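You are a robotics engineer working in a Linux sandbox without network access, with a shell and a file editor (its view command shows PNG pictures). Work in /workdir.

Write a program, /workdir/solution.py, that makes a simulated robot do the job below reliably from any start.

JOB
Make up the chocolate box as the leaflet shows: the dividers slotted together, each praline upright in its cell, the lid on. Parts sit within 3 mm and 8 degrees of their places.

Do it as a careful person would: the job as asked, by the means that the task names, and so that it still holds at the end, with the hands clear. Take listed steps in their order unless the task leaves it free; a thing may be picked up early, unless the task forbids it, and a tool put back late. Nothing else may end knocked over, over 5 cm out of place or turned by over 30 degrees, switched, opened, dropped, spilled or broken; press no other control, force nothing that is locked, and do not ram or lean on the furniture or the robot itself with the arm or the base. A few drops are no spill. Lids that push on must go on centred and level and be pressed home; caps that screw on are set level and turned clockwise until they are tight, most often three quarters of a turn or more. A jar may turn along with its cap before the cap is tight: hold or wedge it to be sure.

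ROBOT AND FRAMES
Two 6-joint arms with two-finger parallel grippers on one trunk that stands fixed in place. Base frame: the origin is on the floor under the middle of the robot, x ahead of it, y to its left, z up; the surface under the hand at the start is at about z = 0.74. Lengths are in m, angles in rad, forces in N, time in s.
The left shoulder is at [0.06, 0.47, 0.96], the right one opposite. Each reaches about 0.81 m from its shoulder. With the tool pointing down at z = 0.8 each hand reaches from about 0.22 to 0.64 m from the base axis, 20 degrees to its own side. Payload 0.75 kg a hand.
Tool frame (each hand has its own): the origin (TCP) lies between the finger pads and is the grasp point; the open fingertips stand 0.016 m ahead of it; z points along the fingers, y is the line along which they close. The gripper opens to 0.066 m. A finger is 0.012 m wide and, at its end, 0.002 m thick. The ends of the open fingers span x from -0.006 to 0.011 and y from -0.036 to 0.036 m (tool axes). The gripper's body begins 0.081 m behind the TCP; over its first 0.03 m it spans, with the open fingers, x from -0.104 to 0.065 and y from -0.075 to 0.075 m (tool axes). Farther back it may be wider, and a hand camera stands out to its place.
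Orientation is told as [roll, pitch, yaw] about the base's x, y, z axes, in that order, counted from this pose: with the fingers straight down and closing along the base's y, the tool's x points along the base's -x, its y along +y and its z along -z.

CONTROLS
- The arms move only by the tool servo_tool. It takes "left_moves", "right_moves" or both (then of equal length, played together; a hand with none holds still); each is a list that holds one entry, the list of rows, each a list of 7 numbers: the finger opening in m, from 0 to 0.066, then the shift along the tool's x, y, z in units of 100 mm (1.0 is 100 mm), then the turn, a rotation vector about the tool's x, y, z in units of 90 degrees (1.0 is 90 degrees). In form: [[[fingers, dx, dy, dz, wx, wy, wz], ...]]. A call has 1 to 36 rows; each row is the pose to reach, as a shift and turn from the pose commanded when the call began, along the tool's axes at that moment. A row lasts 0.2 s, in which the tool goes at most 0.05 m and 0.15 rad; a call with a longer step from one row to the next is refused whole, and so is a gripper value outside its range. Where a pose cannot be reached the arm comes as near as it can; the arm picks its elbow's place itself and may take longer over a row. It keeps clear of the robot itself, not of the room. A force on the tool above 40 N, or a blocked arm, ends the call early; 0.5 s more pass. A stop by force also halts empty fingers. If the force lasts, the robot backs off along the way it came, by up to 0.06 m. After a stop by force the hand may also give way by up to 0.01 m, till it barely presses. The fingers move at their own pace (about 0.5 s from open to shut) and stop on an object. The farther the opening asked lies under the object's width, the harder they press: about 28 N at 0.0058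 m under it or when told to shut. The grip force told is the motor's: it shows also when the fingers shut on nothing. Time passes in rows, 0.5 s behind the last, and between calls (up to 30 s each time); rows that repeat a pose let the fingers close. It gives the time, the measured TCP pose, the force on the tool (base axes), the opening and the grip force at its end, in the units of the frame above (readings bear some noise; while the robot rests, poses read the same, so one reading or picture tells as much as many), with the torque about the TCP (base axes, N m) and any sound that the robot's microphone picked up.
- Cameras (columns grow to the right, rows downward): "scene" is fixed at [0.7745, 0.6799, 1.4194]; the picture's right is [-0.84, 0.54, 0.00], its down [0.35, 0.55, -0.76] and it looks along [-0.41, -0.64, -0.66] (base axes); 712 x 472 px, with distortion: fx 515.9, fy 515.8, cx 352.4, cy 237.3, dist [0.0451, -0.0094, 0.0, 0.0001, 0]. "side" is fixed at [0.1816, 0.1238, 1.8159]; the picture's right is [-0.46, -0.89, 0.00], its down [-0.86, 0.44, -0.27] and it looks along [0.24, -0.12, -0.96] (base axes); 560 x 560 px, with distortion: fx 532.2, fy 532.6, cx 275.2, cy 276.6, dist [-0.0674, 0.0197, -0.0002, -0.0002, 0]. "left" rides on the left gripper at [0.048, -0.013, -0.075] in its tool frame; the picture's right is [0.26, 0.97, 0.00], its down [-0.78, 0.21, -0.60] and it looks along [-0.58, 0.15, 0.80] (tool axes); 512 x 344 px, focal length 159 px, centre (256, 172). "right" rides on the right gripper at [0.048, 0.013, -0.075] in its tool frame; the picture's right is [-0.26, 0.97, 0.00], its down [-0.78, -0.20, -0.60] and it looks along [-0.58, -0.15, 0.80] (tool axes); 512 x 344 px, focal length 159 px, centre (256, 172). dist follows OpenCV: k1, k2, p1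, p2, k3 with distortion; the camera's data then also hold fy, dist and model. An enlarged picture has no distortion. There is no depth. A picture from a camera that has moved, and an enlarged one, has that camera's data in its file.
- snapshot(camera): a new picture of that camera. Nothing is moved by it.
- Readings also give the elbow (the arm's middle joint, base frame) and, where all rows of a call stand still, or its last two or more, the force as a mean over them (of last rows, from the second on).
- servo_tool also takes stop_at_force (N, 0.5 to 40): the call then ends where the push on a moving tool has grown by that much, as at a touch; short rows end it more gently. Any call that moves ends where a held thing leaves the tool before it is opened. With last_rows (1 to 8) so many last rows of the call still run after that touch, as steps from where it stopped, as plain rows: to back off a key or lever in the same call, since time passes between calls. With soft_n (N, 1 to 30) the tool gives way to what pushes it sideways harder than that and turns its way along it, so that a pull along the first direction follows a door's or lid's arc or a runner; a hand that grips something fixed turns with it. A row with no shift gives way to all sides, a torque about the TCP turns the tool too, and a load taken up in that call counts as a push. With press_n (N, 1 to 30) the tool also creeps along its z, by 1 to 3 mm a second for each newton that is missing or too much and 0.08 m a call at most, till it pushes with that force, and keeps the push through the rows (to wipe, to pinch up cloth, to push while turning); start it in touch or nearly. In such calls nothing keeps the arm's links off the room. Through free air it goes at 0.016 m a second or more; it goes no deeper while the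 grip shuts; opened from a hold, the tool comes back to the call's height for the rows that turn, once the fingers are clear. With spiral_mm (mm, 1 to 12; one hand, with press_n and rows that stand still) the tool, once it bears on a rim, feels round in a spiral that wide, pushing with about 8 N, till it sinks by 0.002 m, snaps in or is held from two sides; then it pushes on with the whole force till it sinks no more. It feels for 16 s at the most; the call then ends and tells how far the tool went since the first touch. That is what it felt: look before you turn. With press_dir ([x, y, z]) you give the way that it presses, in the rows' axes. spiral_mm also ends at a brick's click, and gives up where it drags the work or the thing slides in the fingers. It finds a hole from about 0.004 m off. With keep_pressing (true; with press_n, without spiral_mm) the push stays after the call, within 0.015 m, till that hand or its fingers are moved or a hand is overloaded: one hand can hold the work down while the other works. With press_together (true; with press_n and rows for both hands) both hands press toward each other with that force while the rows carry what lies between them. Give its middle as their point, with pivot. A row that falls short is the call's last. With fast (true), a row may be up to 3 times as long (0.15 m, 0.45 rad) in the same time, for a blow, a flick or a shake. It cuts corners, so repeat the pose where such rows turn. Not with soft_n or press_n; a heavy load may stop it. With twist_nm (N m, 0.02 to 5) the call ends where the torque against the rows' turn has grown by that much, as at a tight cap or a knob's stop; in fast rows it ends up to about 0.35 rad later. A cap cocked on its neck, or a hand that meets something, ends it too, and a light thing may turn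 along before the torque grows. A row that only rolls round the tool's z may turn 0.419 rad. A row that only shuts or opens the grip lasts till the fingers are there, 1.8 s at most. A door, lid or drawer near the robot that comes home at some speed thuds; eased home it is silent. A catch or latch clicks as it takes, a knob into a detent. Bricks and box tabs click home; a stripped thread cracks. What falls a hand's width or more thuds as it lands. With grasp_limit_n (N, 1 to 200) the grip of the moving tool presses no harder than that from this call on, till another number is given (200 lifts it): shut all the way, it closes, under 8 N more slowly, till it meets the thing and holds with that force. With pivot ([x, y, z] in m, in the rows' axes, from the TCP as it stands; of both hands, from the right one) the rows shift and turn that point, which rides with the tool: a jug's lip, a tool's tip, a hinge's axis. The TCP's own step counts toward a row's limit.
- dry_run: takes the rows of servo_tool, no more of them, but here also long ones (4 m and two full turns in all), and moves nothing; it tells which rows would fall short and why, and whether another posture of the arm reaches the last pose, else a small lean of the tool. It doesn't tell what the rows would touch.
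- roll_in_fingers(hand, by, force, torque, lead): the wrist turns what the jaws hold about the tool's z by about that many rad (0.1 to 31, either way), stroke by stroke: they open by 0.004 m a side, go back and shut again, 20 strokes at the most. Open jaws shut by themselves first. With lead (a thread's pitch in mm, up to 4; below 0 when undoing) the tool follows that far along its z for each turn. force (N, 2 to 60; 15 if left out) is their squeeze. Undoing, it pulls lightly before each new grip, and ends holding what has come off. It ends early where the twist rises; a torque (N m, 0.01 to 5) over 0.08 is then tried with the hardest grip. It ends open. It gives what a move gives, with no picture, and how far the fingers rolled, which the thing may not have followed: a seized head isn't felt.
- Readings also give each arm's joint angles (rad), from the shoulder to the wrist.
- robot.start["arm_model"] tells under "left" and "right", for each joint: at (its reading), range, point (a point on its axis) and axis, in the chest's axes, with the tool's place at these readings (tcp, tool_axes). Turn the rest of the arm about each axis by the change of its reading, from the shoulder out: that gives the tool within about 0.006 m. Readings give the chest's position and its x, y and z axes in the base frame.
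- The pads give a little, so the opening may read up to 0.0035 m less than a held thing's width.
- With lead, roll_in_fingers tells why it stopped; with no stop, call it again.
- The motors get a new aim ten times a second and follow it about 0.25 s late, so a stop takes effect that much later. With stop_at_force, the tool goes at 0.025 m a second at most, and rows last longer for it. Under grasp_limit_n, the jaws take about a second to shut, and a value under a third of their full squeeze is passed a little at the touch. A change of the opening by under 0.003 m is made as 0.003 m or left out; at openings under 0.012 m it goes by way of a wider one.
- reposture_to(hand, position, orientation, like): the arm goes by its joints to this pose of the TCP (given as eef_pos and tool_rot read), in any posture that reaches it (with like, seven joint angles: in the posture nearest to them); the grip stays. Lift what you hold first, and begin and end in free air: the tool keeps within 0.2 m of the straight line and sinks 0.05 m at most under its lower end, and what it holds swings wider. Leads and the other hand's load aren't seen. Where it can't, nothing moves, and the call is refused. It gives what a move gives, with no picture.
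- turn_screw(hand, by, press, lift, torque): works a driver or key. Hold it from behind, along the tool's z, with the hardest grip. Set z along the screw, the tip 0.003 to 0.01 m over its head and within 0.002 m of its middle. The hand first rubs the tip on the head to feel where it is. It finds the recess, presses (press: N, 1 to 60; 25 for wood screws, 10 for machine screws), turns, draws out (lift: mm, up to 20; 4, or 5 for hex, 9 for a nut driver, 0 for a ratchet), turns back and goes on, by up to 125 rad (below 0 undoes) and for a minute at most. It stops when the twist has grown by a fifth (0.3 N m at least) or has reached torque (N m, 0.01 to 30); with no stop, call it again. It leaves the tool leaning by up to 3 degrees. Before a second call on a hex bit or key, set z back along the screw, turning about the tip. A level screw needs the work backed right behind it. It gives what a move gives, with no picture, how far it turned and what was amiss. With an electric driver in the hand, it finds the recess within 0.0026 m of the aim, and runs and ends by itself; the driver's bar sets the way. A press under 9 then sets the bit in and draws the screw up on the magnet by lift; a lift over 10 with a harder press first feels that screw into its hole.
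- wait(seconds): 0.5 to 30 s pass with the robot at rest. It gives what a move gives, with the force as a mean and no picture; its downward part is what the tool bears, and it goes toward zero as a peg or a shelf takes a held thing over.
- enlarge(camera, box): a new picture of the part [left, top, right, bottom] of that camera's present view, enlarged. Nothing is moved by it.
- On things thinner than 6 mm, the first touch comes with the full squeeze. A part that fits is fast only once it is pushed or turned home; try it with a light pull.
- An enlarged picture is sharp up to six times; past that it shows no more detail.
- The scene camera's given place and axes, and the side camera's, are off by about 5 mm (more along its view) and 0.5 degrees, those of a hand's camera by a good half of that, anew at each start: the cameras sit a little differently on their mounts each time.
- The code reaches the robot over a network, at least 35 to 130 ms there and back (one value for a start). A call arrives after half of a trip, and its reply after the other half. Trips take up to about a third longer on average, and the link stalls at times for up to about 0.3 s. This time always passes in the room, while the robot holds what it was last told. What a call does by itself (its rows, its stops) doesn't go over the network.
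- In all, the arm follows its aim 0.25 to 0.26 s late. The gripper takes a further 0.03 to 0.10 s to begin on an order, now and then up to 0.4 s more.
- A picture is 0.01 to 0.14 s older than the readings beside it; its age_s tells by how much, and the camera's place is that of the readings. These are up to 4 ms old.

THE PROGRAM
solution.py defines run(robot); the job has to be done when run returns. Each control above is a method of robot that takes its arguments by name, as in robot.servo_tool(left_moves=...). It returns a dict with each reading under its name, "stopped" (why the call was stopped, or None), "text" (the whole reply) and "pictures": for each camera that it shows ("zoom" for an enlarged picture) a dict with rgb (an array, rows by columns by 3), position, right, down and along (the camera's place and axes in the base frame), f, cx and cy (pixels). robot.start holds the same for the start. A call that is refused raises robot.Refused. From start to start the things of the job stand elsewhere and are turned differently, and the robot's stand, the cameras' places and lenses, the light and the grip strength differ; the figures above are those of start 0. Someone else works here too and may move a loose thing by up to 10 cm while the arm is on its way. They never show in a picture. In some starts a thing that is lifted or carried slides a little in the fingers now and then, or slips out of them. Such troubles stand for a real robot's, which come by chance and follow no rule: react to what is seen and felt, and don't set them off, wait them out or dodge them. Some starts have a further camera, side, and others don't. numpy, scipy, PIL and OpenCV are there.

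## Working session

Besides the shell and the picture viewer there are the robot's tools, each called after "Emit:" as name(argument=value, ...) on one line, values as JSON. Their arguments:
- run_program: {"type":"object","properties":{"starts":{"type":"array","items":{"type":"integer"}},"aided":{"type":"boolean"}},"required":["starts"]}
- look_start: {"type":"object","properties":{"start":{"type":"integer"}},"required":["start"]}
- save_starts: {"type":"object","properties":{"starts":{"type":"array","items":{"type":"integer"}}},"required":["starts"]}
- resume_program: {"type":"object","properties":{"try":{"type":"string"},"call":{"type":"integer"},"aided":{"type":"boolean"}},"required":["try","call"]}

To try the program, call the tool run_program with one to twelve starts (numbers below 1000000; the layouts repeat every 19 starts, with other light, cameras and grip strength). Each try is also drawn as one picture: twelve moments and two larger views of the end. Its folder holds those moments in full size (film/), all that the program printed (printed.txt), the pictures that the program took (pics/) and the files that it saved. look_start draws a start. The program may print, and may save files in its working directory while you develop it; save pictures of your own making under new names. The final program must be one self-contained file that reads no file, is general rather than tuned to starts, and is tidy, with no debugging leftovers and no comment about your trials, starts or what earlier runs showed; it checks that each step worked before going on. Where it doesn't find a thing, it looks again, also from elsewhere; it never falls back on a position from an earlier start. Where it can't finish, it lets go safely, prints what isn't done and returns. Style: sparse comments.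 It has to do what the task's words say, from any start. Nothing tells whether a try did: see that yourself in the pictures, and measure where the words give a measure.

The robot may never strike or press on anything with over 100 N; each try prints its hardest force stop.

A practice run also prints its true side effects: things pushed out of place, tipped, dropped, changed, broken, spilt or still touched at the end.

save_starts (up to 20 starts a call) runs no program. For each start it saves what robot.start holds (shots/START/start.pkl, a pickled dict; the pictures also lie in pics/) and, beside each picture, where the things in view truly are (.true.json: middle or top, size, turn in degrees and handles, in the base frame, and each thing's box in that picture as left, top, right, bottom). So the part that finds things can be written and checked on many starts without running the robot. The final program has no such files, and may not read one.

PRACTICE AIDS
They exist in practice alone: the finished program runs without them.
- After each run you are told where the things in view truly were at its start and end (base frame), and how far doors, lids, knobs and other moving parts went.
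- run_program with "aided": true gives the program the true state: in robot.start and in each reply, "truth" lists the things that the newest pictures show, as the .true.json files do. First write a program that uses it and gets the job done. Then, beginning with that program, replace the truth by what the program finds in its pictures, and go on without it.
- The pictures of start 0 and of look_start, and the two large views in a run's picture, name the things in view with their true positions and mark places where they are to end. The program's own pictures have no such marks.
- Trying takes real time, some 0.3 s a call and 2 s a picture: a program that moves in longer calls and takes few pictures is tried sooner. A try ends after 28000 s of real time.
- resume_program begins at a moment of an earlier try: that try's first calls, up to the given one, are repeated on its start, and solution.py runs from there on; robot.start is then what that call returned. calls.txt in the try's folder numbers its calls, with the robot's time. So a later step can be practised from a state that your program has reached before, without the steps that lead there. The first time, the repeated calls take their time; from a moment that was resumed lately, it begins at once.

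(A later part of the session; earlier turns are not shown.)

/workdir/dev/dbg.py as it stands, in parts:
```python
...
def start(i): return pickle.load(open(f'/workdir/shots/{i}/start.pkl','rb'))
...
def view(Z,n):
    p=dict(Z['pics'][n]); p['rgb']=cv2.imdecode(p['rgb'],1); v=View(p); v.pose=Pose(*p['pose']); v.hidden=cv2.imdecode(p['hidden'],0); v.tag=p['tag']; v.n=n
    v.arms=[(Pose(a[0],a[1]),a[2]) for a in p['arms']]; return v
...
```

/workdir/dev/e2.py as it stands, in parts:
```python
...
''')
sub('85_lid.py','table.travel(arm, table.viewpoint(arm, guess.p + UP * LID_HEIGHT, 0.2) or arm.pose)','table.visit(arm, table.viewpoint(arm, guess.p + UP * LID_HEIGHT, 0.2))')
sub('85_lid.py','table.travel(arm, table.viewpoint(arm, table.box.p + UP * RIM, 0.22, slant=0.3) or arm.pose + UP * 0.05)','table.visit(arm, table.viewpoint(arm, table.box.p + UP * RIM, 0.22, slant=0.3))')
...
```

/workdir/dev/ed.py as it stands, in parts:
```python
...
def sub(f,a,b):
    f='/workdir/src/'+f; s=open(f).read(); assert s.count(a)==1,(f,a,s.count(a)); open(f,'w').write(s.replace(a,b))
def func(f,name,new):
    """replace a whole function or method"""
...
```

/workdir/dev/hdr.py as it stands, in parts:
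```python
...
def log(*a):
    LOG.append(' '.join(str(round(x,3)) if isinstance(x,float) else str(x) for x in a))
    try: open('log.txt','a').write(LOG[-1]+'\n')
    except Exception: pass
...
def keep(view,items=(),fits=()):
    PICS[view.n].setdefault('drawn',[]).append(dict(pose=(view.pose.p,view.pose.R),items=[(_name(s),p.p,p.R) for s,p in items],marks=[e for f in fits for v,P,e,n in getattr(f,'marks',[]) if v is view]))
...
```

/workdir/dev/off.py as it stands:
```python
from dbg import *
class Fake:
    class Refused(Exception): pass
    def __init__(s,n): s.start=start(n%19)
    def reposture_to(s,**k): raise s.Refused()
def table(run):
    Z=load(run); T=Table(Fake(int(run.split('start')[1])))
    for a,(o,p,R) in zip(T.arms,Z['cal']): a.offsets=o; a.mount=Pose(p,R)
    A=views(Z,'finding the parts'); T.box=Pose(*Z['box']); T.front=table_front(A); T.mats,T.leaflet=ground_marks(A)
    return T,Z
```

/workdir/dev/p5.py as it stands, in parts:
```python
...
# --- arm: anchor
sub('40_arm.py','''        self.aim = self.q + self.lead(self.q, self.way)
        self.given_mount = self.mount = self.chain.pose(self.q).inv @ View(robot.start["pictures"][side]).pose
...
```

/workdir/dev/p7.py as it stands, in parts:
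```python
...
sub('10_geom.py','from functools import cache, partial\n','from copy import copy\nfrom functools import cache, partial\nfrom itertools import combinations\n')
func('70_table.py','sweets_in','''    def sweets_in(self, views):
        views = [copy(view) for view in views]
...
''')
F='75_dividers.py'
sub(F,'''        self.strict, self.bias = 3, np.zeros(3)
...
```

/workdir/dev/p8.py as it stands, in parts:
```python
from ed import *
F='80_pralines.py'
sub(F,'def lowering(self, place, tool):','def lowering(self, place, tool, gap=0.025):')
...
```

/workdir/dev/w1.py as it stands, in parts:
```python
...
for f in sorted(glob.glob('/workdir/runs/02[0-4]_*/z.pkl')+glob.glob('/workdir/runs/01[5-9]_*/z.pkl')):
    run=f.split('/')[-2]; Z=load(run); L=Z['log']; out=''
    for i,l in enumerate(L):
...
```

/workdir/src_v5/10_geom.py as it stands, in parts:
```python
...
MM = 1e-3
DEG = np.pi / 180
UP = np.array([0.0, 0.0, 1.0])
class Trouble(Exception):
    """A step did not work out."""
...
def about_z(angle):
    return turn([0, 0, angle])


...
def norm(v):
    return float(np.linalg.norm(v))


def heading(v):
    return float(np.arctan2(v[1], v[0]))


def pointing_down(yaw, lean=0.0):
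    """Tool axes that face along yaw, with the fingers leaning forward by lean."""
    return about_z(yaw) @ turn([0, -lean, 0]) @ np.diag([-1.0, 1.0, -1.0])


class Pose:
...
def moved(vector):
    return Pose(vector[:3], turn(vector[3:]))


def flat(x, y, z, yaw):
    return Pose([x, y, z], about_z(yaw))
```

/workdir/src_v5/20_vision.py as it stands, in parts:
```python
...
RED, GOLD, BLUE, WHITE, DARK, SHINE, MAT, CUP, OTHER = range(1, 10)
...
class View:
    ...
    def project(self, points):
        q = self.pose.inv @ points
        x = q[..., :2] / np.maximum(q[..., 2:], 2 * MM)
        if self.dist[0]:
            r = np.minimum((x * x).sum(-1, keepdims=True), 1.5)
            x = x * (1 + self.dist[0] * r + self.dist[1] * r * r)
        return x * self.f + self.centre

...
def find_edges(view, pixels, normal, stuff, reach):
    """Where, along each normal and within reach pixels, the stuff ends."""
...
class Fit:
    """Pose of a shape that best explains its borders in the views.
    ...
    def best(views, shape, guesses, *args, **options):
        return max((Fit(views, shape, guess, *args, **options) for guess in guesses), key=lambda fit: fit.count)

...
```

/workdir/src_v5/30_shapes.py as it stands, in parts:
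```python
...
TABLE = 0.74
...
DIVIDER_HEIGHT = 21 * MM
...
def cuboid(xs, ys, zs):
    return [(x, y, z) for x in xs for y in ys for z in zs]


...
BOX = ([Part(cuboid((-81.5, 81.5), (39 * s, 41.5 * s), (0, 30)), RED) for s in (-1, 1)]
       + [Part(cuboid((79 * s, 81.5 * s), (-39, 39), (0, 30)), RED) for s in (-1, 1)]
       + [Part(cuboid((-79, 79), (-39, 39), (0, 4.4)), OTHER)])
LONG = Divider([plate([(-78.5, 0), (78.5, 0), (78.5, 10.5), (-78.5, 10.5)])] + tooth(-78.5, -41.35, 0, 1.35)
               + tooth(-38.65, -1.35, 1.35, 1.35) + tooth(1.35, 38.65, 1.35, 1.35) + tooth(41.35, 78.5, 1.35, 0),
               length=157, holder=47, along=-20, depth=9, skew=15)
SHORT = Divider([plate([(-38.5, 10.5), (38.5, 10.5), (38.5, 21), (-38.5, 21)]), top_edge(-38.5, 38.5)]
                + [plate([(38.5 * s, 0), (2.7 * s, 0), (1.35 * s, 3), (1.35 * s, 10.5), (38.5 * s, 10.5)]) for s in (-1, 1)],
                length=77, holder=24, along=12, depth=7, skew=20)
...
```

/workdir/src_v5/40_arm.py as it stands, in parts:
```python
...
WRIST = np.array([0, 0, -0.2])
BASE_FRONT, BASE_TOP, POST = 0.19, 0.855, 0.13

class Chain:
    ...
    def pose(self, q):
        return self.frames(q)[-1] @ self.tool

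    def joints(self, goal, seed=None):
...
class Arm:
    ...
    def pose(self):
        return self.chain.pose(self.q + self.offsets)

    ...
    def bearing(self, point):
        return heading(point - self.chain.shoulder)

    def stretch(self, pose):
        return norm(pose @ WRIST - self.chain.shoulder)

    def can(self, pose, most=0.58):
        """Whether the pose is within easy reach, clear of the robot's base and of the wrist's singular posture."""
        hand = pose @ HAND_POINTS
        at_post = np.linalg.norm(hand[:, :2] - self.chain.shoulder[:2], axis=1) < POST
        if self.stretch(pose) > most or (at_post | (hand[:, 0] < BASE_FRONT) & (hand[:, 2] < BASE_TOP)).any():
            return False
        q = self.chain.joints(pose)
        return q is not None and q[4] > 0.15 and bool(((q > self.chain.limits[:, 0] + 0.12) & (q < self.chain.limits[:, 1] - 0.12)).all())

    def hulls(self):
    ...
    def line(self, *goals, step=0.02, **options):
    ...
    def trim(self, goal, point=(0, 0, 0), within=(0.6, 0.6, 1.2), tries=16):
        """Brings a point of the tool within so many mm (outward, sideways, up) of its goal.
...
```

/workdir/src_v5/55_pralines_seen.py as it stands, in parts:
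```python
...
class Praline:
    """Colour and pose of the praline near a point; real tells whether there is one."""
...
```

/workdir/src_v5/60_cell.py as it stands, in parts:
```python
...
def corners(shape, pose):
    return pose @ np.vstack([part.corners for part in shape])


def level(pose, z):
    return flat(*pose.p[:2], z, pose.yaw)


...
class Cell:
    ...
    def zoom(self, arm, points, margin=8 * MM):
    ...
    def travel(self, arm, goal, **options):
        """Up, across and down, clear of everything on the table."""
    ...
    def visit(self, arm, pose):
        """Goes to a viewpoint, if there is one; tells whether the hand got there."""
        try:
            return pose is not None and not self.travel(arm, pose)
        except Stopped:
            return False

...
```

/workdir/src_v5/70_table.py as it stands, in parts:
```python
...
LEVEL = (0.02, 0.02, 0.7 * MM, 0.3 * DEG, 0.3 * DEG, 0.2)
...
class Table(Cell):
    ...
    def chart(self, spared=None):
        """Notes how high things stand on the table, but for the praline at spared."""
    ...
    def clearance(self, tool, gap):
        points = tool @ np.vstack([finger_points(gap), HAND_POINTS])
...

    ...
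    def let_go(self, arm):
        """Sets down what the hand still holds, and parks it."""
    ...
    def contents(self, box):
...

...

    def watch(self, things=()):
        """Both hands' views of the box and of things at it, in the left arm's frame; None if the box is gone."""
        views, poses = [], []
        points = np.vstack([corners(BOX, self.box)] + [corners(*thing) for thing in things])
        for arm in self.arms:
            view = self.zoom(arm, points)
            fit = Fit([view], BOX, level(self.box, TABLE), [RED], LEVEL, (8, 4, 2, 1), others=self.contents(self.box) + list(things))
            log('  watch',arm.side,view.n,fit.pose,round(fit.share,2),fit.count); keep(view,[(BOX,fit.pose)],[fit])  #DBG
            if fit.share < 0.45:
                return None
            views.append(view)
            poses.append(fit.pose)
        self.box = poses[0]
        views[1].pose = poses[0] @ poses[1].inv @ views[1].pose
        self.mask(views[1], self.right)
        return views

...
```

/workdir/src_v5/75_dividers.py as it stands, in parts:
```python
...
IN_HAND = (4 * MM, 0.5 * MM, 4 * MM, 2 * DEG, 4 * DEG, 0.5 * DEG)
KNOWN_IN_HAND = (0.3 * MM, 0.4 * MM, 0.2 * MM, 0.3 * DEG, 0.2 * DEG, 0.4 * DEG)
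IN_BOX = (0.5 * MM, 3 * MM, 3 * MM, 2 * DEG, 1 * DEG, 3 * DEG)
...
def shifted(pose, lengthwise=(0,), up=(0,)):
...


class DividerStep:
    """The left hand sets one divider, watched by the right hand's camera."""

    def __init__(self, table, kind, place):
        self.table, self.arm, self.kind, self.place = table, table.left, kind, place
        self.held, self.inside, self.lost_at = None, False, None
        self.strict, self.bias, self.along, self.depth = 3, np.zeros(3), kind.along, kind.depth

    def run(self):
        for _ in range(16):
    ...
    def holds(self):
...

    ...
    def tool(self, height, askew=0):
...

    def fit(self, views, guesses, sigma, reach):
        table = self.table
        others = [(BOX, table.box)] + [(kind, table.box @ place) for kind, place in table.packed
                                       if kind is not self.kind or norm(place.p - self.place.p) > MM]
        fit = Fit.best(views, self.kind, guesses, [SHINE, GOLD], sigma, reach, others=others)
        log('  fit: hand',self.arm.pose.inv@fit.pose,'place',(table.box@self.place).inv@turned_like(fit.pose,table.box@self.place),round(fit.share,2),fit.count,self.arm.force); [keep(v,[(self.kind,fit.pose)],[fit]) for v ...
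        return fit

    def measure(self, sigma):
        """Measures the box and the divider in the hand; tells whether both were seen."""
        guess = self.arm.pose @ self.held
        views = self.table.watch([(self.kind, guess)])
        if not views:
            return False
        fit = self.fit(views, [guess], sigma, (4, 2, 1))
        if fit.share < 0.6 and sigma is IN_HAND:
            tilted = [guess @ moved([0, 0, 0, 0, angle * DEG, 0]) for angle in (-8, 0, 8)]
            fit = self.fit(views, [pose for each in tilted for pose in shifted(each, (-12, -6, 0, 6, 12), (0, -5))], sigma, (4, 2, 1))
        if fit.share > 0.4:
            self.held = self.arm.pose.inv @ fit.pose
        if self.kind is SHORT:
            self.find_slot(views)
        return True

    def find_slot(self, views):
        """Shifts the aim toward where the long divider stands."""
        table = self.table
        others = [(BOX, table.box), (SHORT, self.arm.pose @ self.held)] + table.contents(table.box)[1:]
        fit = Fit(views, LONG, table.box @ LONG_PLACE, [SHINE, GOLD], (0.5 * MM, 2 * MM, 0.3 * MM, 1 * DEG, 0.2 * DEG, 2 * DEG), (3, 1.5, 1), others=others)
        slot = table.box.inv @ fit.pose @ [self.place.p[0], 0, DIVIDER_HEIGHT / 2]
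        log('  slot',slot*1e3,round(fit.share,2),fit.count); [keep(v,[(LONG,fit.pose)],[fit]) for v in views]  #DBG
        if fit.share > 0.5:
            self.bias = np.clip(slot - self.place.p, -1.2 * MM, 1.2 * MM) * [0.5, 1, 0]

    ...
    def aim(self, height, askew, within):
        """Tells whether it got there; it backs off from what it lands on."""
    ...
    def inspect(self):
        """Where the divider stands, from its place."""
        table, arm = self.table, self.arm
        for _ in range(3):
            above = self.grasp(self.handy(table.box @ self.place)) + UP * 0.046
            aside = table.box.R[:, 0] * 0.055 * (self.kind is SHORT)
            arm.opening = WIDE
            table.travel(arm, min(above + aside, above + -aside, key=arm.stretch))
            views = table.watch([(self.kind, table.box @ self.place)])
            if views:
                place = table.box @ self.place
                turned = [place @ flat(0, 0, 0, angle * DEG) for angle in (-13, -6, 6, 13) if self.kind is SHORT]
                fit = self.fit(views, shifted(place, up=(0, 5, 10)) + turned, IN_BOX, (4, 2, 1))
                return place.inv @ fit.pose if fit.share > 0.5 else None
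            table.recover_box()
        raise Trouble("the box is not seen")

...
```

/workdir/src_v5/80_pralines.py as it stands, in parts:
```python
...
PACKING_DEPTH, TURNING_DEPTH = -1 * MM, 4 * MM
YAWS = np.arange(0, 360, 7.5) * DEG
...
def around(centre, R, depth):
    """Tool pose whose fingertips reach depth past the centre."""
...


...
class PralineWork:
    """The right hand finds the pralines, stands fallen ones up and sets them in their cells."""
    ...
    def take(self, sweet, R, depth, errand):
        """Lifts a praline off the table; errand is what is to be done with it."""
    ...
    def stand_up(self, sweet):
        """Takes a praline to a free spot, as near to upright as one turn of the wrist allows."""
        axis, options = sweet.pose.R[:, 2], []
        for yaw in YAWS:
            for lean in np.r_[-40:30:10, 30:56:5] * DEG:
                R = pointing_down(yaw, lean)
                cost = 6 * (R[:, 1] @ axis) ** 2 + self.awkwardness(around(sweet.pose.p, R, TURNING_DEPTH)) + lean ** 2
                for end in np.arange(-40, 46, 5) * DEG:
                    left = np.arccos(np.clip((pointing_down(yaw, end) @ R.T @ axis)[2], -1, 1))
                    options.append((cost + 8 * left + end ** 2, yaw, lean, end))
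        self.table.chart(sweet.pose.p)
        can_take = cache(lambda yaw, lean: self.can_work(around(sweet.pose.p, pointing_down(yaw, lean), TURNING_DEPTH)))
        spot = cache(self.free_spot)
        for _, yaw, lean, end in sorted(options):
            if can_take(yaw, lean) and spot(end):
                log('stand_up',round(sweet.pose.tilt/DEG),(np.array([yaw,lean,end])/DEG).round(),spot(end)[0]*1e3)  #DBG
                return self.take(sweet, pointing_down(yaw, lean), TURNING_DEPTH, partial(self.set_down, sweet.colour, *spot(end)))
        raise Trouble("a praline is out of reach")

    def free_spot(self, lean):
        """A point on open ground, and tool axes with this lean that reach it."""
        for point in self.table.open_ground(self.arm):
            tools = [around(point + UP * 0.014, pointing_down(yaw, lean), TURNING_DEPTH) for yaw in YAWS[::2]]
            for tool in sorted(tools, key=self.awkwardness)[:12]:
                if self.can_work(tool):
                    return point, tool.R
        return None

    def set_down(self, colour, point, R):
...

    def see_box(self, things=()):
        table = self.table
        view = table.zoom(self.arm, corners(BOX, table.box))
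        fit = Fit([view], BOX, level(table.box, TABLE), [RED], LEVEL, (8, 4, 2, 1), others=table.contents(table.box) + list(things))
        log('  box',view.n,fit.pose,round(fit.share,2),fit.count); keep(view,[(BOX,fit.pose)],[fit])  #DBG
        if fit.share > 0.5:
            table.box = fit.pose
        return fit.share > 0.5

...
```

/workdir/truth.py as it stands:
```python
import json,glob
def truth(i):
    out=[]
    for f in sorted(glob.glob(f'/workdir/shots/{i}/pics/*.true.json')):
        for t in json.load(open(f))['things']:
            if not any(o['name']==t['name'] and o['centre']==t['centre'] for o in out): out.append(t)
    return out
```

```bash
cd /workdir/dev; sed -i "s/L=Z\['log'\]; out=''/L=Z['log']; out=''; step=''; n=-1/" w1.py; python3 w1.py
```

```text
020_start19 
   pinch 12.2 30.5: | 93 fit 10.6 z30.1 end 10.5 | 95 fit 10.9 z29.7 end 10.9 | 97 fit 11.2 z29.4 end 11.3
   pinch 11.9 29.5: | 103 fit 11.9 z30.2 end 11.9 | 105 fit 12.0 z29.1 end 12.0 | 107 fit 12.4 z29.1 end 12.4
   pinch 11.6 31.1: | 113 fit 12.0 z27.8 end 12.1 | 115 fit 11.4 z26.8 end 11.4 | 117 fit 11.9 z26.8 end 12.1
020_start43 
   pinch 11.3 30.5: | 91 fit 11.2 z30.0 end 11.2 | 93 fit 11.7 z29.0 end 11.7 | 95 fit 11.5 z29.0 end 11.5
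   pinch 13.0 30.5: | 101 fit 12.8 z29.3 end 12.8
   pinch 11.3 28.1: | 105 fit 11.4 z29.1 end 11.5
   pinch 12.1 29.1: | 109 fit 11.9 z29.3 end 11.8
   pinch 11.6 29.6: | 113 fit 11.4 z29.9 end 11.4
   pinch 11.8 30.2: | 117 fit 11.0 z30.0 end 10.9
   pinch 11.8 29.4: | 121 fit 10.7 z29.3 end 10.7
   pinch 12.1 30.3: | 125 fit 11.5 z29.1 end 11.5
   pinch 11.2 29.7: | 131 fit 11.2 z30.1 end 11.3 | 133 fit 11.0 z29.1 end 11.0 | 135 fit 10.8 z28.9 end 10.8
   pinch 12.3 29.5: | 139 fit 11.8 z29.7 end 11.8
   pinch 13.1 29.2: | 143 fit 11.4 z29.1 end 10.9
   pinch 12.5 30.3: | 147 fit 12.1 z30.4 end 11.8
   pinch 13.5 29.1: | 151 fit 12.7 z30.0 end 12.7
   pinch 12.2 29.1: | 155 fit 11.4 z29.5 end 10.9
   pinch 12.2 28.8: | 159 fit 11.5 z29.4 end 11.0
   pinch 11.6 30.0: | 163 fit 11.1 z30.0 end 10.8
   pinch 12.3 29.9: | 167 fit 11.4 z30.4 end 11.3
   pinch 12.2 29.3: | 171 fit 11.6 z29.5 end 11.3
   pinch 12.0 29.1: | 175 fit 11.9 z29.3 end 11.9
020_start48 
   pinch 11.6 30.7: | 107 fit 12.0 z30.0 end 12.0 | 109 fit 12.1 z30.2 end 12.1 | 111 fit 11.8 z30.4 end 11.8
   pinch 11.9 30.2: | 117 fit 12.3 z31.3 end 12.4 | 119 fit 12.5 z29.9 end 12.5 | 121 fit 12.3 z29.9 end 12.3
   pinch 12.3 30.0: | 127 fit 13.1 z28.9 end 13.1 | 129 fit 13.1 z27.5 end 13.1 | 131 fit 12.8 z27.5 end 12.9
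020_start50 
   pinch 11.3 30.4: | 87 fit 10.7 z29.8 end 10.7 | 89 fit 10.6 z29.9 end 10.6 | 91 fit 10.7 z29.9 end 10.7
   pinch 11.6 30.3: | 97 fit 10.5 z31.0 end 10.5 | 99 fit 10.4 z30.5 end 10.4 | 101 fit 11.0 z30.5 end 11.0
   pinch 12.1 29.8: | 107 fit 11.6 z29.6 end 11.6 | 109 fit 11.9 z29.9 end 11.8 | 111 fit 11.7 z29.7 end 11.7
022_start19 
   pinch 12.5 30.2: | 89 fit 11.5 z29.4 end 11.5 | 91 fit 12.0 z29.7 end 12.0 | 93 fit 12.0 z29.3 end 12.1
   pinch 11.8 29.6: | 99 fit 12.7 z29.6 end 12.7 | 101 fit 12.8 z29.9 end 12.9 | 103 fit 12.9 z29.4 end 12.9
   pinch 11.7 31.2: | 109 fit 12.5 z25.9 end 12.6 | 111 fit 12.4 z25.4 end 12.4 | 113 fit 12.5 z25.4 end 12.6
022_start41 
   pinch 11.5 29.7: | 87 fit 12.9 z28.7 end 12.9 | 89 fit 13.1 z29.0 end 13.1 | 91 fit 13.1 z28.9 end 12.9
   pinch 11.2 30.5: | 97 fit 12.9 z29.8 end 13.0 | 99 fit 13.1 z29.7 end 13.2 | 101 fit 12.9 z29.7 end 12.4
   pinch 12.0 29.1: | 107 fit 13.3 z29.1 end 13.3 | 109 fit 13.9 z28.8 end 13.9 | 111 fit 14.0 z28.6 end 13.1
022_start43 
   pinch 11.8 29.9: | 96 fit 12.1 z29.9 end 12.2 | 98 fit 12.0 z30.1 end 12.0 | 100 fit 11.8 z30.0 end 11.8
   pinch 12.1 29.7: | 106 fit 11.9 z29.6 end 12.0 | 108 fit 11.7 z29.1 end 11.7 | 110 fit 11.6 z28.8 end 11.6
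   pinch 11.7 29.5: | 118 fit 11.6 z31.4 end 11.7 | 120 fit 11.7 z30.1 end 11.8 | 122 fit 11.4 z30.0 end 11.3
022_start45 
   pinch 12.8 31.1: | 126 fit 13.2 z30.1 end 13.2 | 128 fit 13.2 z30.1 end 13.2 | 130 fit 13.0 z30.1 end 13.0
   pinch 12.0 29.8: | 136 fit 13.7 z29.8 end 13.7 | 138 fit 13.8 z29.6 end 13.8 | 140 fit 14.0 z29.4 end 14.0
   pinch 10.6 30.4: | 146 fit 13.3 z31.5 end 13.3 | 148 fit 13.1 z30.7 end 13.1 | 150 fit 12.8 z30.7 end 12.8
022_start46 
   pinch 11.9 31.0: | 115 fit 10.7 z31.2 end 14.5 | 117 fit 12.9 z30.4 end 14.5 | 119 fit 12.9 z30.4 end 14.8
   pinch 12.0 30.4: | 125 fit 15.1 z31.3 end 15.1 | 127 fit 15.0 z30.5 end 15.0 | 129 fit 14.8 z30.5 end 14.7
   pinch 11.8 29.6: | 135 fit 13.8 z28.5 end 13.8 | 137 fit 14.3 z29.0 end 14.3 | 139 fit 14.3 z28.7 end 14.3
022_start47 
   pinch 12.2 29.9: | 91 fit 13.0 z29.7 end 13.0 | 93 fit 12.9 z30.2 end 12.9 | 95 fit 13.5 z29.5 end 13.6
   pinch 11.5 29.7: | 101 fit 9.5 z30.1 end 2.9 | 103 fit 2.5 z29.9 end 2.6 | 105 fit 2.6 z29.6 end 2.6
   pinch 11.9 29.2: | 111 fit 11.7 z25.6 end 11.8 | 113 fit 12.0 z24.9 end 12.0 | 115 fit 12.2 z24.9 end 12.3
022_start48 
   pinch 11.2 31.1: | 107 fit 11.9 z30.4 end 11.9 | 109 fit 12.3 z30.2 end 12.3 | 111 fit 11.9 z30.6 end 11.9
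   pinch 11.8 30.8: | 117 fit 11.3 z31.2 end 11.3 | 119 fit 12.1 z30.4 end 12.1 | 121 fit 11.9 z30.1 end 11.9
   pinch 11.9 29.7: | 127 fit 13.4 z28.8 end 13.4 | 129 fit 13.5 z27.3 end 13.5 | 131 fit 13.5 z27.3 end 13.5
022_start50 
   pinch 11.9 29.6: | 91 fit 11.3 z29.3 end 11.3 | 93 fit 11.6 z28.9 end 11.1 | 95 fit 11.6 z28.9 end 11.6
   pinch 11.7 29.8: | 101 fit 11.2 z30.8 end 11.2 | 103 fit 10.9 z30.1 end 10.9 | 105 fit 11.5 z30.0 end 11.5
   pinch 11.7 28.5: | 111 fit 11.1 z28.3 end 11.1 | 113 fit 11.0 z28.3 end 11.0 | 115 fit 11.5 z28.3 end 11.5
022_start51 
   pinch 12.7 30.5: | 90 fit 13.2 z31.6 end 13.2 | 92 fit 13.1 z30.9 end 13.1 | 94 fit 13.5 z30.8 end 13.5
   pinch 12.3 30.2: | 100 fit 10.8 z30.4 end 10.8 | 102 fit 10.6 z30.2 end 10.6 | 104 fit 10.8 z30.0 end 10.8
   pinch 12.3 30.1: | 110 fit 10.8 z31.0 end 10.9 | 112 fit 11.3 z31.5 end 11.4 | 114 fit 11.1 z31.5 end 11.1
022_start52 
   pinch 11.6 29.8: | 87 fit 12.0 z28.4 end 12.0 | 89 fit 12.1 z27.6 end 12.1 | 91 fit 11.8 z27.9 end 11.8
   pinch 11.8 30.9: | 97 fit 11.4 z31.4 end 11.5 | 99 fit 11.5 z30.9 end 11.5 | 101 fit 11.2 z30.9 end 11.2
   pinch 12.0 30.1: | 107 fit 11.9 z28.7 end 11.9 | 109 fit 12.2 z27.2 end 12.2 | 111 fit 12.2 z27.2 end 12.2
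022_start56 
   pinch 11.3 30.8: | 90 fit 9.8 z29.1 end 9.0 | 92 fit 9.4 z28.9 end 9.5 | 94 fit 9.5 z28.8 end 9.5
   pinch 12.7 28.9: | 100 fit 12.6 z29.1 end 12.6 | 102 fit 12.8 z28.5 end 12.8 | 104 fit 12.8 z28.4 end 12.8
   pinch 11.9 29.9: | 110 fit 9.6 z30.9 end 9.6 | 112 fit 10.2 z29.1 end 9.6 | 114 fit 10.0 z29.1 end 9.8
024_start45 
   pinch 12.4 29.8: | 105 fit 12.4 z30.2 end 12.4 | 107 fit 12.7 z29.6 end 12.7 | 109 fit 12.0 z29.5 end 12.0
   pinch 12.7 30.6: | 115 fit 14.4 z31.0 end 14.4 | 117 fit 14.0 z30.1 end 14.0 | 119 fit 14.2 z29.9 end 14.2
   pinch 11.5 30.2: | 125 fit 13.7 z30.5 end 13.7 | 127 fit 13.7 z30.3 end 13.7 | 129 fit 13.4 z30.3 end 13.4
024_start46 
   pinch 11.9 29.9: | 100 fit 14.8 z29.2 end 14.8 | 102 fit 15.1 z28.9 end 15.3 | 104 fit 15.2 z28.9 end 15.1
   pinch 11.1 30.7: | 110 fit 14.3 z30.9 end 14.3 | 112 fit 14.4 z30.4 end 14.4 | 114 fit 14.1 z30.5 end 14.1
   pinch 12.0 30.3: | 120 fit 14.4 z31.7 end 14.4 | 122 fit 14.4 z29.3 end 14.3 | 124 fit 14.4 z28.9 end 14.4
024_start51 
   pinch 12.7 29.7: | 93 fit 13.2 z30.2 end 13.2 | 95 fit 13.1 z29.0 end 13.1 | 97 fit 13.1 z28.9 end 13.2
   pinch 11.7 29.5: | 103 fit 10.5 z29.6 end 10.5 | 105 fit 10.3 z29.2 end 10.3 | 107 fit 10.3 z29.2 end 10.4
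   pinch 12.2 29.7: | 113 fit 10.5 z30.7 end 10.5 | 115 fit 11.0 z30.9 end 11.0 | 117 fit 10.8 z30.9 end 10.8
024_start52 
   pinch 12.8 30.8: | 95 fit 12.2 z30.7 end 12.2 | 97 fit 12.2 z30.3 end 12.2 | 99 fit 11.7 z30.5 end 11.7
   pinch 12.4 29.2: | 105 fit 12.0 z29.0 end 12.0 | 107 fit 12.1 z28.6 end 12.1 | 109 fit 11.4 z29.4 end 11.4
   pinch 12.3 29.0: | 115 fit 11.8 z31.2 end 11.8 | 117 fit 11.6 z29.8 end 11.7 | 119 fit 11.5 z29.8 end 11.6
024_start53 
   pinch 12.2 30.2: | 97 fit 11.6 z30.6 end 9.8 | 99 fit 10.3 z30.4 end 10.5 | 101 fit 26.5 z30.1 end 10.1
024_start58 
   pinch 12.5 29.5: | 93 fit 12.7 z29.5 end 12.6 | 95 fit 12.7 z28.3 end 12.7 | 97 fit 13.4 z28.8 end 13.4
   pinch 11.3 29.7: | 103 fit 10.8 z30.1 end 10.9 | 105 fit 10.9 z29.3 end 11.0 | 107 fit 11.2 z29.3 end 11.2
   pinch 13.0 30.3: | 115 fit 12.8 z27.7 end 12.8 | 117 fit 13.0 z27.6 end 13.0 | 119 fit 13.1 z27.6 end 13.2
024_start59 
   pinch 12.3 29.5: | 110 fit 13.3 z28.6 end 13.4 | 112 fit 13.0 z27.9 end 13.0 | 114 fit 13.1 z28.3 end 13.2
   pinch 12.7 30.8: | 120 fit 12.6 z30.2 end 12.7 | 122 fit 12.7 z29.8 end 12.9 | 124 fit 12.5 z29.9 end 12.6
   pinch 12.6 30.4: | 130 fit 13.5 z28.2 end 13.6 | 132 fit 13.9 z28.0 end 13.9 | 134 fit 14.0 z28.0 end 14.1
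024_start61 
   pinch 12.8 29.6: | 97 fit 13.5 z29.6 end 13.8 | 99 fit 13.4 z29.3 end 13.8 | 101 fit 13.2 z29.2 end 13.5
   pinch 12.4 30.1: | 107 fit 14.4 z29.4 end 11.5 | 109 fit 15.8 z29.5 end 11.1 | 111 fit 15.9 z29.6 end 11.5
024_start63 
   pinch 11.3 30.6: | 93 fit 12.0 z30.0 end 12.1 | 95 fit 11.6 z29.3 end 11.8 | 97 fit 11.6 z29.2 end 11.7
   pinch 11.8 31.1: | 103 fit 14.8 z31.6 end 14.8 | 105 fit 14.4 z30.3 end 14.4 | 107 fit 14.7 z30.3 end 14.7
   pinch 11.8 31.0: | 113 fit 14.1 z32.0 end 14.1 | 115 fit 14.4 z29.2 end 14.4 | 117 fit 14.1 z29.3 end 14.1
024_start68 
   pinch 11.6 29.5: | 97 fit 13.1 z29.2 end 13.3 | 99 fit 13.1 z28.6 end 13.1 | 101 fit 13.1 z28.6 end 13.4
   pinch 12.3 30.8: | 107 fit 13.7 z30.7 end 13.8 | 109 fit 13.3 z30.6 end 13.3 | 111 fit 13.6 z30.4 end 13.8
   pinch 12.0 29.3: | 119 fit 13.4 z27.8 end 13.5 | 121 fit 13.2 z28.6 end 13.3 | 123 fit 13.5 z28.7 end 13.8
024_start73 
   pinch 12.2 30.1: | 115 fit 13.6 z29.3 end 13.6 | 117 fit 14.1 z29.6 end 14.1 | 119 fit 13.5 z29.8 end 13.4
   pinch 12.1 29.3: | 125 fit 11.6 z28.4 end 11.6 | 127 fit 11.5 z28.5 end 11.5 | 129 fit 11.2 z28.7 end 11.1
   pinch 11.7 30.8: | 135 fit 10.0 z30.5 end 10.1 | 137 fit 10.1 z29.7 end 10.1 | 139 fit 9.8 z29.7 end 9.8
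024_start74 
   pinch 12.4 30.4: | 97 fit 14.2 z30.1 end 14.2 | 99 fit 13.9 z30.2 end 13.9 | 101 fit 13.5 z30.2 end 13.5
   pinch 11.8 30.2: | 107 fit 13.4 z30.1 end 13.4 | 109 fit 13.2 z29.7 end 13.2 | 111 fit 12.9 z30.1 end 12.9
   pinch 12.1 29.1: | 117 fit 10.5 z29.8 end 7.5 | 119 fit 6.7 z28.6 end 6.8 | 121 fit 6.3 z28.6 end 6.3
```

```bash
cd /workdir/dev; cat > /tmp/e.py <<'E'
from ed import *
# trunk
sub('40_arm.py','BASE_FRONT, BASE_TOP, POST = 0.19, 0.855, 0.13','BASE_FRONT, BASE_TOP, POST, TRUNK = 0.19, 0.855, 0.13, 0.14')
sub('40_arm.py','''        at_post = np.linalg.norm(hand[:, :2] - self.chain.shoulder[:2], axis=1) < POST
        if self.stretch(pose) > most or (at_post | (hand[:, 0] < BASE_FRONT) & (hand[:, 2] < BASE_TOP)).any():
''','''        at_body = (np.hypot(*(hand - self.chain.shoulder).T[:2]) < POST) | (np.hypot(*hand.T[:2]) < TRUNK)
        if self.stretch(pose) > most or (at_body | (hand[:, 0] < BASE_FRONT) & (hand[:, 2] < BASE_TOP)).any():
''')
sub('40_arm.py',"clear of the robot's base and","clear of the robot's body and")
# box tracking
sub('70_table.py','''    def watch(self, things=()):
''','''    def track_box(self, view, things=()):
        """Fits the box near where it was last seen."""
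        guess, others = level(self.box, TABLE), self.contents(self.box) + list(things)
        fit = Fit([view], BOX, guess, [RED], LEVEL, (8, 4, 2, 1), others=others)
        if fit.share < 0.72:
            nearby = [guess @ Pose(shift) for shift in np.array(cuboid((-9, 9), (-6, 6), (0,))) * MM]
            fit = max(fit, Fit.best([view], BOX, nearby, [RED], LEVEL, (8, 4, 2, 1), others=others), key=lambda each: each.count)
        log('  watch',view.n,fit.pose,round(fit.share,2),fit.count); keep(view,[(BOX,fit.pose)],[fit])  #DBG
        return fit

    def watch(self, things=()):
''')
sub('70_table.py','''            fit = Fit([view], BOX, level(self.box, TABLE), [RED], LEVEL, (8, 4, 2, 1), others=self.contents(self.box) + list(things))
            log('  watch',arm.side,view.n,fit.pose,round(fit.share,2),fit.count); keep(view,[(BOX,fit.pose)],[fit])  #DBG
            if fit.share < 0.45:
''','''            fit = self.track_box(view, things)
            if fit.share < 0.5:
''')
func('80_pralines.py','see_box','''
    def see_box(self, things=()):
        table = self.table
        fit = table.track_box(table.zoom(self.arm, corners(BOX, table.box)), things)
        if fit.share > 0.5:
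            table.box = fit.pose
        return fit.share > 0.5
''')
func('85_lid.py','watch','''
    def watch(self, things=()):
        """The box as the right hand's camera sees it, or None."""
        table = self.table
        fit = table.track_box(table.zoom(table.right, corners(BOX, table.box)), things)
        return level(fit.pose, TABLE) if fit.share > 0.5 else None
''')
# dividers
sub('75_dividers.py','''class DividerStep:
''','''def drawn_to_end(view, pose):
    """A short divider's pose, slid lengthwise to where the view shows its nearer end."""
    shifts, end = np.arange(-20, 20, 0.05) * MM, np.sign((pose.inv @ view.pose.p)[0]) * SHORT.length / 2 * MM
    at, beyond = view.project(pose @ [[x, 0, DIVIDER_HEIGHT] for x in (end, end + np.sign(end) * MM)])
    scale = norm(beyond - at)
    edge, found = find_edges(view, at[None], (beyond - at)[None] / scale, GOLD, 14 * scale)
    misses = view.project(pose @ [[end + x, 0, DIVIDER_HEIGHT] for x in shifts]) - edge
    return pose @ Pose([shifts[np.linalg.norm(misses, axis=1).argmin()] * found[0], 0, 0])


class DividerStep:
''')
func('75_dividers.py','measure','''
    def measure(self, sigma):
        """Measures the box and the divider in the hand; tells whether both were seen."""
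        guess = self.arm.pose @ self.held
        views = self.table.watch([(self.kind, guess)])
        if not views:
            return False
        fit = self.fit_held(views, [guess], sigma)
        if fit.share < 0.6 and sigma is IN_HAND:
            tilted = [guess @ moved([0, 0, 0, 0, angle * DEG, 0]) for angle in (-8, 0, 8)]
            lengthwise = (-12, -6, 0, 6, 12) if self.kind is LONG else (0,)
            slid = self.fit_held(views, [pose for each in tilted for pose in shifted(each, lengthwise, (0, -5, 5))], sigma)
            fit = slid if slid.share > fit.share + 0.05 else fit
        if fit.share > 0.4:
            self.held = self.arm.pose.inv @ fit.pose
        if self.kind is SHORT:
            self.find_slot(views)
        return True

    def fit_held(self, views, guesses, sigma):
        if self.kind is SHORT:
            sigma = (0.2 * MM, *sigma[1:])
            guesses = [drawn_to_end(views[0], self.fit(views, guesses, sigma).pose)]
        return self.fit(views, guesses, sigma)
''')
sub('75_dividers.py','def fit(self, views, guesses, sigma, reach):','def fit(self, views, guesses, sigma):')
sub('75_dividers.py','[SHINE, GOLD], sigma, reach, others=others)\n        log(\'  fit:','[SHINE, GOLD], sigma, others=others)\n        log(\'  fit:')
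sub('75_dividers.py','+ turned, IN_BOX, (4, 2, 1))','+ turned, IN_BOX)')
func('75_dividers.py','seat','''
    def height(self):
        return ((self.table.box @ self.place).inv @ self.arm.pose @ self.held).p[2]

    def seat(self):
        """Lowers it to the floor, a short one through the slots, and lets go; if it lands on something, lifts it out."""
        arm = self.arm
        above = 0.0015 if self.kind is LONG else 0.0125
        for _ in range(4):
            arm.line(self.tool(above + 0.001), step=0.004)
            if self.height() > above + 0.006:
                log('  ON TOP',self.height(),arm.force)  #DBG
                return arm.line(arm.pose + UP * 0.025, step=0.005)
            self.measure(KNOWN_IN_HAND)
            if self.aim(above, 0, (0.6, 0.6, 1.2)) and self.kind is SHORT:
                arm.line(self.tool(0.006), step=0.003)
                log('  mouth',(self.table.box @ self.place).inv @ arm.pose @ self.held,arm.force)  #DBG
                arm.trim(self.tool(0.005), self.held.p, (1.2, 1.2, 1.8), 6)
                if self.height() < 0.008:
                    arm.line(self.tool(0.001), step=0.003)
            log('  seat',_,(self.table.box @ self.place).inv @ arm.pose @ self.held,arm.force,round(arm.gap*1e3,2))  #DBG
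            if not self.holds() or self.height() < 0.0075:
                break
        return self.let_go() if not self.holds() or self.height() < 0.016 else arm.line(arm.pose + UP * 0.025, step=0.005)
''')
sub('75_dividers.py','''            table.travel(arm, min(above + aside, above + -aside, key=arm.stretch))
''','''            poses = sorted([above + aside, above + -aside], key=arm.stretch) + [above]
            if not any(arm.can(pose, 0.6) and table.visit(arm, pose) for pose in poses):
                continue
''')
E
python3 /tmp/e.py
cat > w2.py <<'E'
from off import *
T,Z=table('024_start45'); W=PralineWork(T)
A=views(Z,'finding the parts'); T.lid=flat(.327,.5,.746,87*DEG); T.box=flat(.361,.062,TABLE,-29.5*DEG)
sw=Praline([view(Z,68),view(Z,69)],np.array([.622,-.024,.754])); print(sw.pose,sw.pose.tilt/DEG)
for others in ([[.558,-.094,.758],[.487,-.092,.758],[.275,-.091,.754]],[[.487,-.092,.758],[.275,-.091,.754]],[]):
    T.sweets=[np.array(p) for p in others]+[sw.pose.p]; T.chart(sw.pose.p)
    print(others,[(round(y/DEG),round(l/DEG),round(T.clearance(t,.04)*1e3,1)) for y in YAWS for l in np.r_[30:56:5]*DEG for t in [around(sw.pose.p,pointing_down(y,l),TURNING_DEPTH)] if T.right.can(t,.59) and T.right.can(t+UP*.045,.59)])
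E
python3 w2.py 2>&1 | tail -4
```

```text
<[625.  -23.5 752.4] [-39.9 127.3  -4.1]> 133.37303470519342
[[0.558, -0.094, 0.758], [0.487, -0.092, 0.758], [0.275, -0.091, 0.754]] []
[[0.487, -0.092, 0.758], [0.275, -0.091, 0.754]] []
[] []Traceback (most recent call last):
  File "/tmp/e.py", line 1, in <module>
    from ed import *
ModuleNotFoundError: No module named 'ed'
```

```bash
cd /workdir/dev; PYTHONPATH=. python3 /tmp/e.py; cat > w2.py <<'E'
from off import *
T,Z=table('024_start45'); W=PralineWork(T)
T.lid=flat(.327,.5,.746,87*DEG); T.box=flat(.361,.062,TABLE,-29.5*DEG)
p=np.array([.625,-.0235,.7524]); a=T.right; print(a.chain.shoulder,a.bearing(p)/DEG,a.chain.limits.T)
T.sweets=[np.array(q) for q in [[.558,-.094,.758],[.487,-.092,.758],[.275,-.091,.754]]]+[p]
for l in np.r_[35:66:5]*DEG:
    t=around(p,pointing_down(a.bearing(p),l),TURNING_DEPTH); q=a.chain.joints(t); q2=a.chain.joints(t+UP*.045)
    T.chart(p); c=T.clearance(t,.04); S=T.sweets; T.sweets=[p]; T.chart(p); c2=T.clearance(t,.04); T.sweets=S
    print(round(l/DEG),a.stretch(t).__round__(3),a.stretch(t+UP*.045).__round__(3),q,q2,round(c*1e3,1),round(c2*1e3,1))
E
python3 w2.py 2>&1 | tail -9; python3 -c "
from truth import truth
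import numpy as np
for i in range(19):
    T=truth(i); P=[(round(float(np.hypot(t['centre'][0]-.06,t['centre'][1]+.47)),3),round(float(np.hypot(t['centre'][0]-.06,t['centre'][1]-.47)),3),t['tilt']) for t in (T.values() if isinstance(T,dict) else T) if 'praline' in t['name']]
    print(i,sorted(P)[-2:])"
```

```text
[ 0.06 -0.47  0.96] 38.306925088839755 [[-3.05 -1.82  0.03 -3.05 -1.83 -3.05]
 [ 3.05  1.22  3.11  3.05  2.2   3.05]]
35 0.601 0.601 [ 0.67  1.31  0.43 -0.    0.79 -0.  ] [ 0.67  1.23  0.45 -0.    0.85 -0.  ] 4.9 6.2
40 0.587 0.586 [ 0.67  1.21  0.69 -0.    0.55 -0.  ] [ 0.67  1.12  0.71 -0.    0.62 -0.  ] -3.8 6.1
45 0.575 0.572 [ 0.67  1.15  0.84 -0.    0.36 -0.  ] [ 0.67  1.06  0.86 -0.    0.43 -0.  ] -12.6 6.0
50 0.564 0.56 [ 0.67  1.13  0.95 -0.    0.2  -0.  ] [ 0.67  1.03  0.98 -0.    0.26 -0.  ] -21.5 3.5
55 0.554 0.549 [ 0.67  1.12  1.03 -0.    0.04  0.  ] [ 0.67  1.02  1.07 -0.    0.1   0.  ] -30.3 -5.3
60 0.547 0.541 [ 0.67  1.12  1.08  0.   -0.11 -0.  ] [ 0.67  1.01  1.13  0.   -0.05 -0.  ] -39.1 -14.1
65 0.542 0.534 [ 0.67  1.13  1.12  0.   -0.25 -0.  ] [ 0.67  1.02  1.18  0.   -0.19 -0.  ] -47.7 -22.7
0 [(0.499, 0.88, 0), (0.58, 0.866, 0)]
1 [(0.538, 0.75, 0), (0.556, 0.834, 0)]
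2 [(0.497, 0.881, 0), (0.56, 0.914, 0)]
3 [(0.551, 0.868, 0), (0.604, 0.639, 180)]
4 [(0.587, 0.877, 0), (0.616, 0.83, 0)]
5 [(0.593, 0.822, 0), (0.693, 0.735, 180)]
6 [(0.598, 0.871, 0), (0.677, 0.865, 19)]
7 [(0.625, 0.752, 0), (0.722, 0.749, 137)]
8 [(0.57, 0.85, 0), (0.701, 0.725, 22)]
9 [(0.543, 0.729, 0), (0.552, 0.908, 0)]
10 [(0.559, 0.671, 137), (0.588, 0.833, 0)]
11 [(0.615, 0.635, 0), (0.692, 0.677, 22)]
12 [(0.62, 0.68, 0), (0.635, 0.825, 91)]
13 [(0.599, 0.7, 0), (0.654, 0.793, 27)]
14 [(0.516, 0.91, 0), (0.577, 0.862, 0)]
15 [(0.613, 0.7, 0), (0.648, 0.739, 0)]
16 [(0.542, 0.923, 0), (0.566, 0.725, 0)]
17 [(0.471, 0.891, 0), (0.547, 0.795, 0)]
18 [(0.614, 0.599, 0), (0.647, 0.683, 0)]
```

```bash
cd /workdir/dev; cat > /tmp/e.py <<'E'
from ed import *
sub('40_arm.py','''        return q is not None and q[4] > 0.15 and bool(((q > self.chain.limits[:, 0] + 0.12) & (q < self.chain.limits[:, 1] - 0.12)).all())
''','''        spare = np.array([0.12, 0.04, 0.12, 0.12, 0.12, 0.12])
        return q is not None and q[4] > 0.15 and bool((((q - self.offsets)[:, None] - self.chain.limits) * [1, -1] > spare[:, None]).all())
''')
sub('80_pralines.py','''                return self.take(sweet, pointing_down(yaw, lean), TURNING_DEPTH, partial(self.set_down, sweet.colour, *spot(end)))
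        raise Trouble("a praline is out of reach")
''','''                return self.take(sweet, pointing_down(yaw, lean), TURNING_DEPTH, partial(self.set_down, sweet.colour, *spot(end)))
        return self.stand_up(self.in_the_way(sweet))

    def in_the_way(self, sweet):
        """The praline that lies where the leaning hand has to be."""
        to_sweet = sweet.pose.p - self.arm.chain.shoulder
        hand = sweet.pose.p - about_z(heading(to_sweet)) @ [0.08, 0, 0]
        nearer = [each for each in self.loose if norm(each.pose.p - self.arm.chain.shoulder) < norm(to_sweet) and norm(each.pose.p - hand) < 0.1]
        if not nearer:
            raise Trouble("a praline is out of reach")
        return min(nearer, key=lambda each: norm(each.pose.p - hand))
''')
E
PYTHONPATH=. python3 /tmp/e.py; cd ..; python3 build.py dev; python3 - <<'E'
import sys; sys.path.insert(0,'/workdir/dev')
from dbg import *
for i in range(19):
    s=start(i); print(i,s['chest position'],np.round(s['arm_model']['right']['point'][1],3),np.round(s['chest axes'][0],3),list(s['pictures']))
E
```

```text
2151 lines
0 [0.0, 0.0001, 0.96] [ 0.06 -0.47  0.  ] [1. 0. 0.] ['scene', 'right', 'left', 'side']
1 [0.0, -0.0001, 0.9599] [ 0.06 -0.47  0.  ] [1. 0. 0.] ['scene', 'right', 'left', 'side']
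2 [0.0001, 0.0, 0.9599] [ 0.06 -0.47  0.  ] [1. 0. 0.] ['scene', 'right', 'left', 'side']
3 [-0.0, 0.0001, 0.96] [ 0.06 -0.47  0.  ] [1. 0. 0.] ['scene', 'right', 'left', 'side']
4 [0.0001, 0.0002, 0.96] [ 0.06 -0.47  0.  ] [1. 0. 0.] ['scene', 'right', 'left', 'side']
5 [-0.0, 0.0, 0.96] [ 0.06 -0.47  0.  ] [1. 0. 0.] ['scene', 'right', 'left', 'side']
6 [-0.0, -0.0, 0.9597] [ 0.06 -0.47  0.  ] [1. 0. 0.] ['scene', 'right', 'left', 'side']
7 [-0.0001, 0.0001, 0.9601] [ 0.06 -0.47  0.  ] [1. 0. 0.] ['scene', 'right', 'left', 'side']
8 [0.0001, -0.0, 0.9602] [ 0.06 -0.47  0.  ] [1. 0. 0.] ['scene', 'right', 'left', 'side']
9 [0.0, 0.0001, 0.9598] [ 0.06 -0.47  0.  ] [1. 0. 0.] ['scene', 'right', 'left', 'side']
10 [0.0, 0.0002, 0.96] [ 0.06 -0.47  0.  ] [1. 0. 0.] ['scene', 'right', 'left', 'side']
11 [-0.0001, -0.0001, 0.9603] [ 0.06 -0.47  0.  ] [1. 0. 0.] ['scene', 'right', 'left', 'side']
12 [0.0001, -0.0, 0.96] [ 0.06 -0.47  0.  ] [1. 0. 0.] ['scene', 'right', 'left', 'side']
13 [0.0001, 0.0001, 0.96] [ 0.06 -0.47  0.  ] [1. 0. 0.] ['scene', 'right', 'left', 'side']
14 [-0.0, -0.0001, 0.9599] [ 0.06 -0.47  0.  ] [1. 0. 0.] ['scene', 'right', 'left', 'side']
15 [0.0, 0.0, 0.9602] [ 0.06 -0.47  0.  ] [1. 0. 0.] ['scene', 'right', 'left', 'side']
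16 [0.0, 0.0, 0.9599] [ 0.06 -0.47  0.  ] [1. 0. 0.] ['scene', 'right', 'left', 'side']
17 [-0.0001, -0.0, 0.96] [ 0.06 -0.47  0.  ] [1. 0. 0.] ['scene', 'right', 'left', 'side']
18 [-0.0, 0.0001, 0.9602] [ 0.06 -0.47  0.  ] [1. 0. 0.] ['scene', 'right', 'left', 'side']
```

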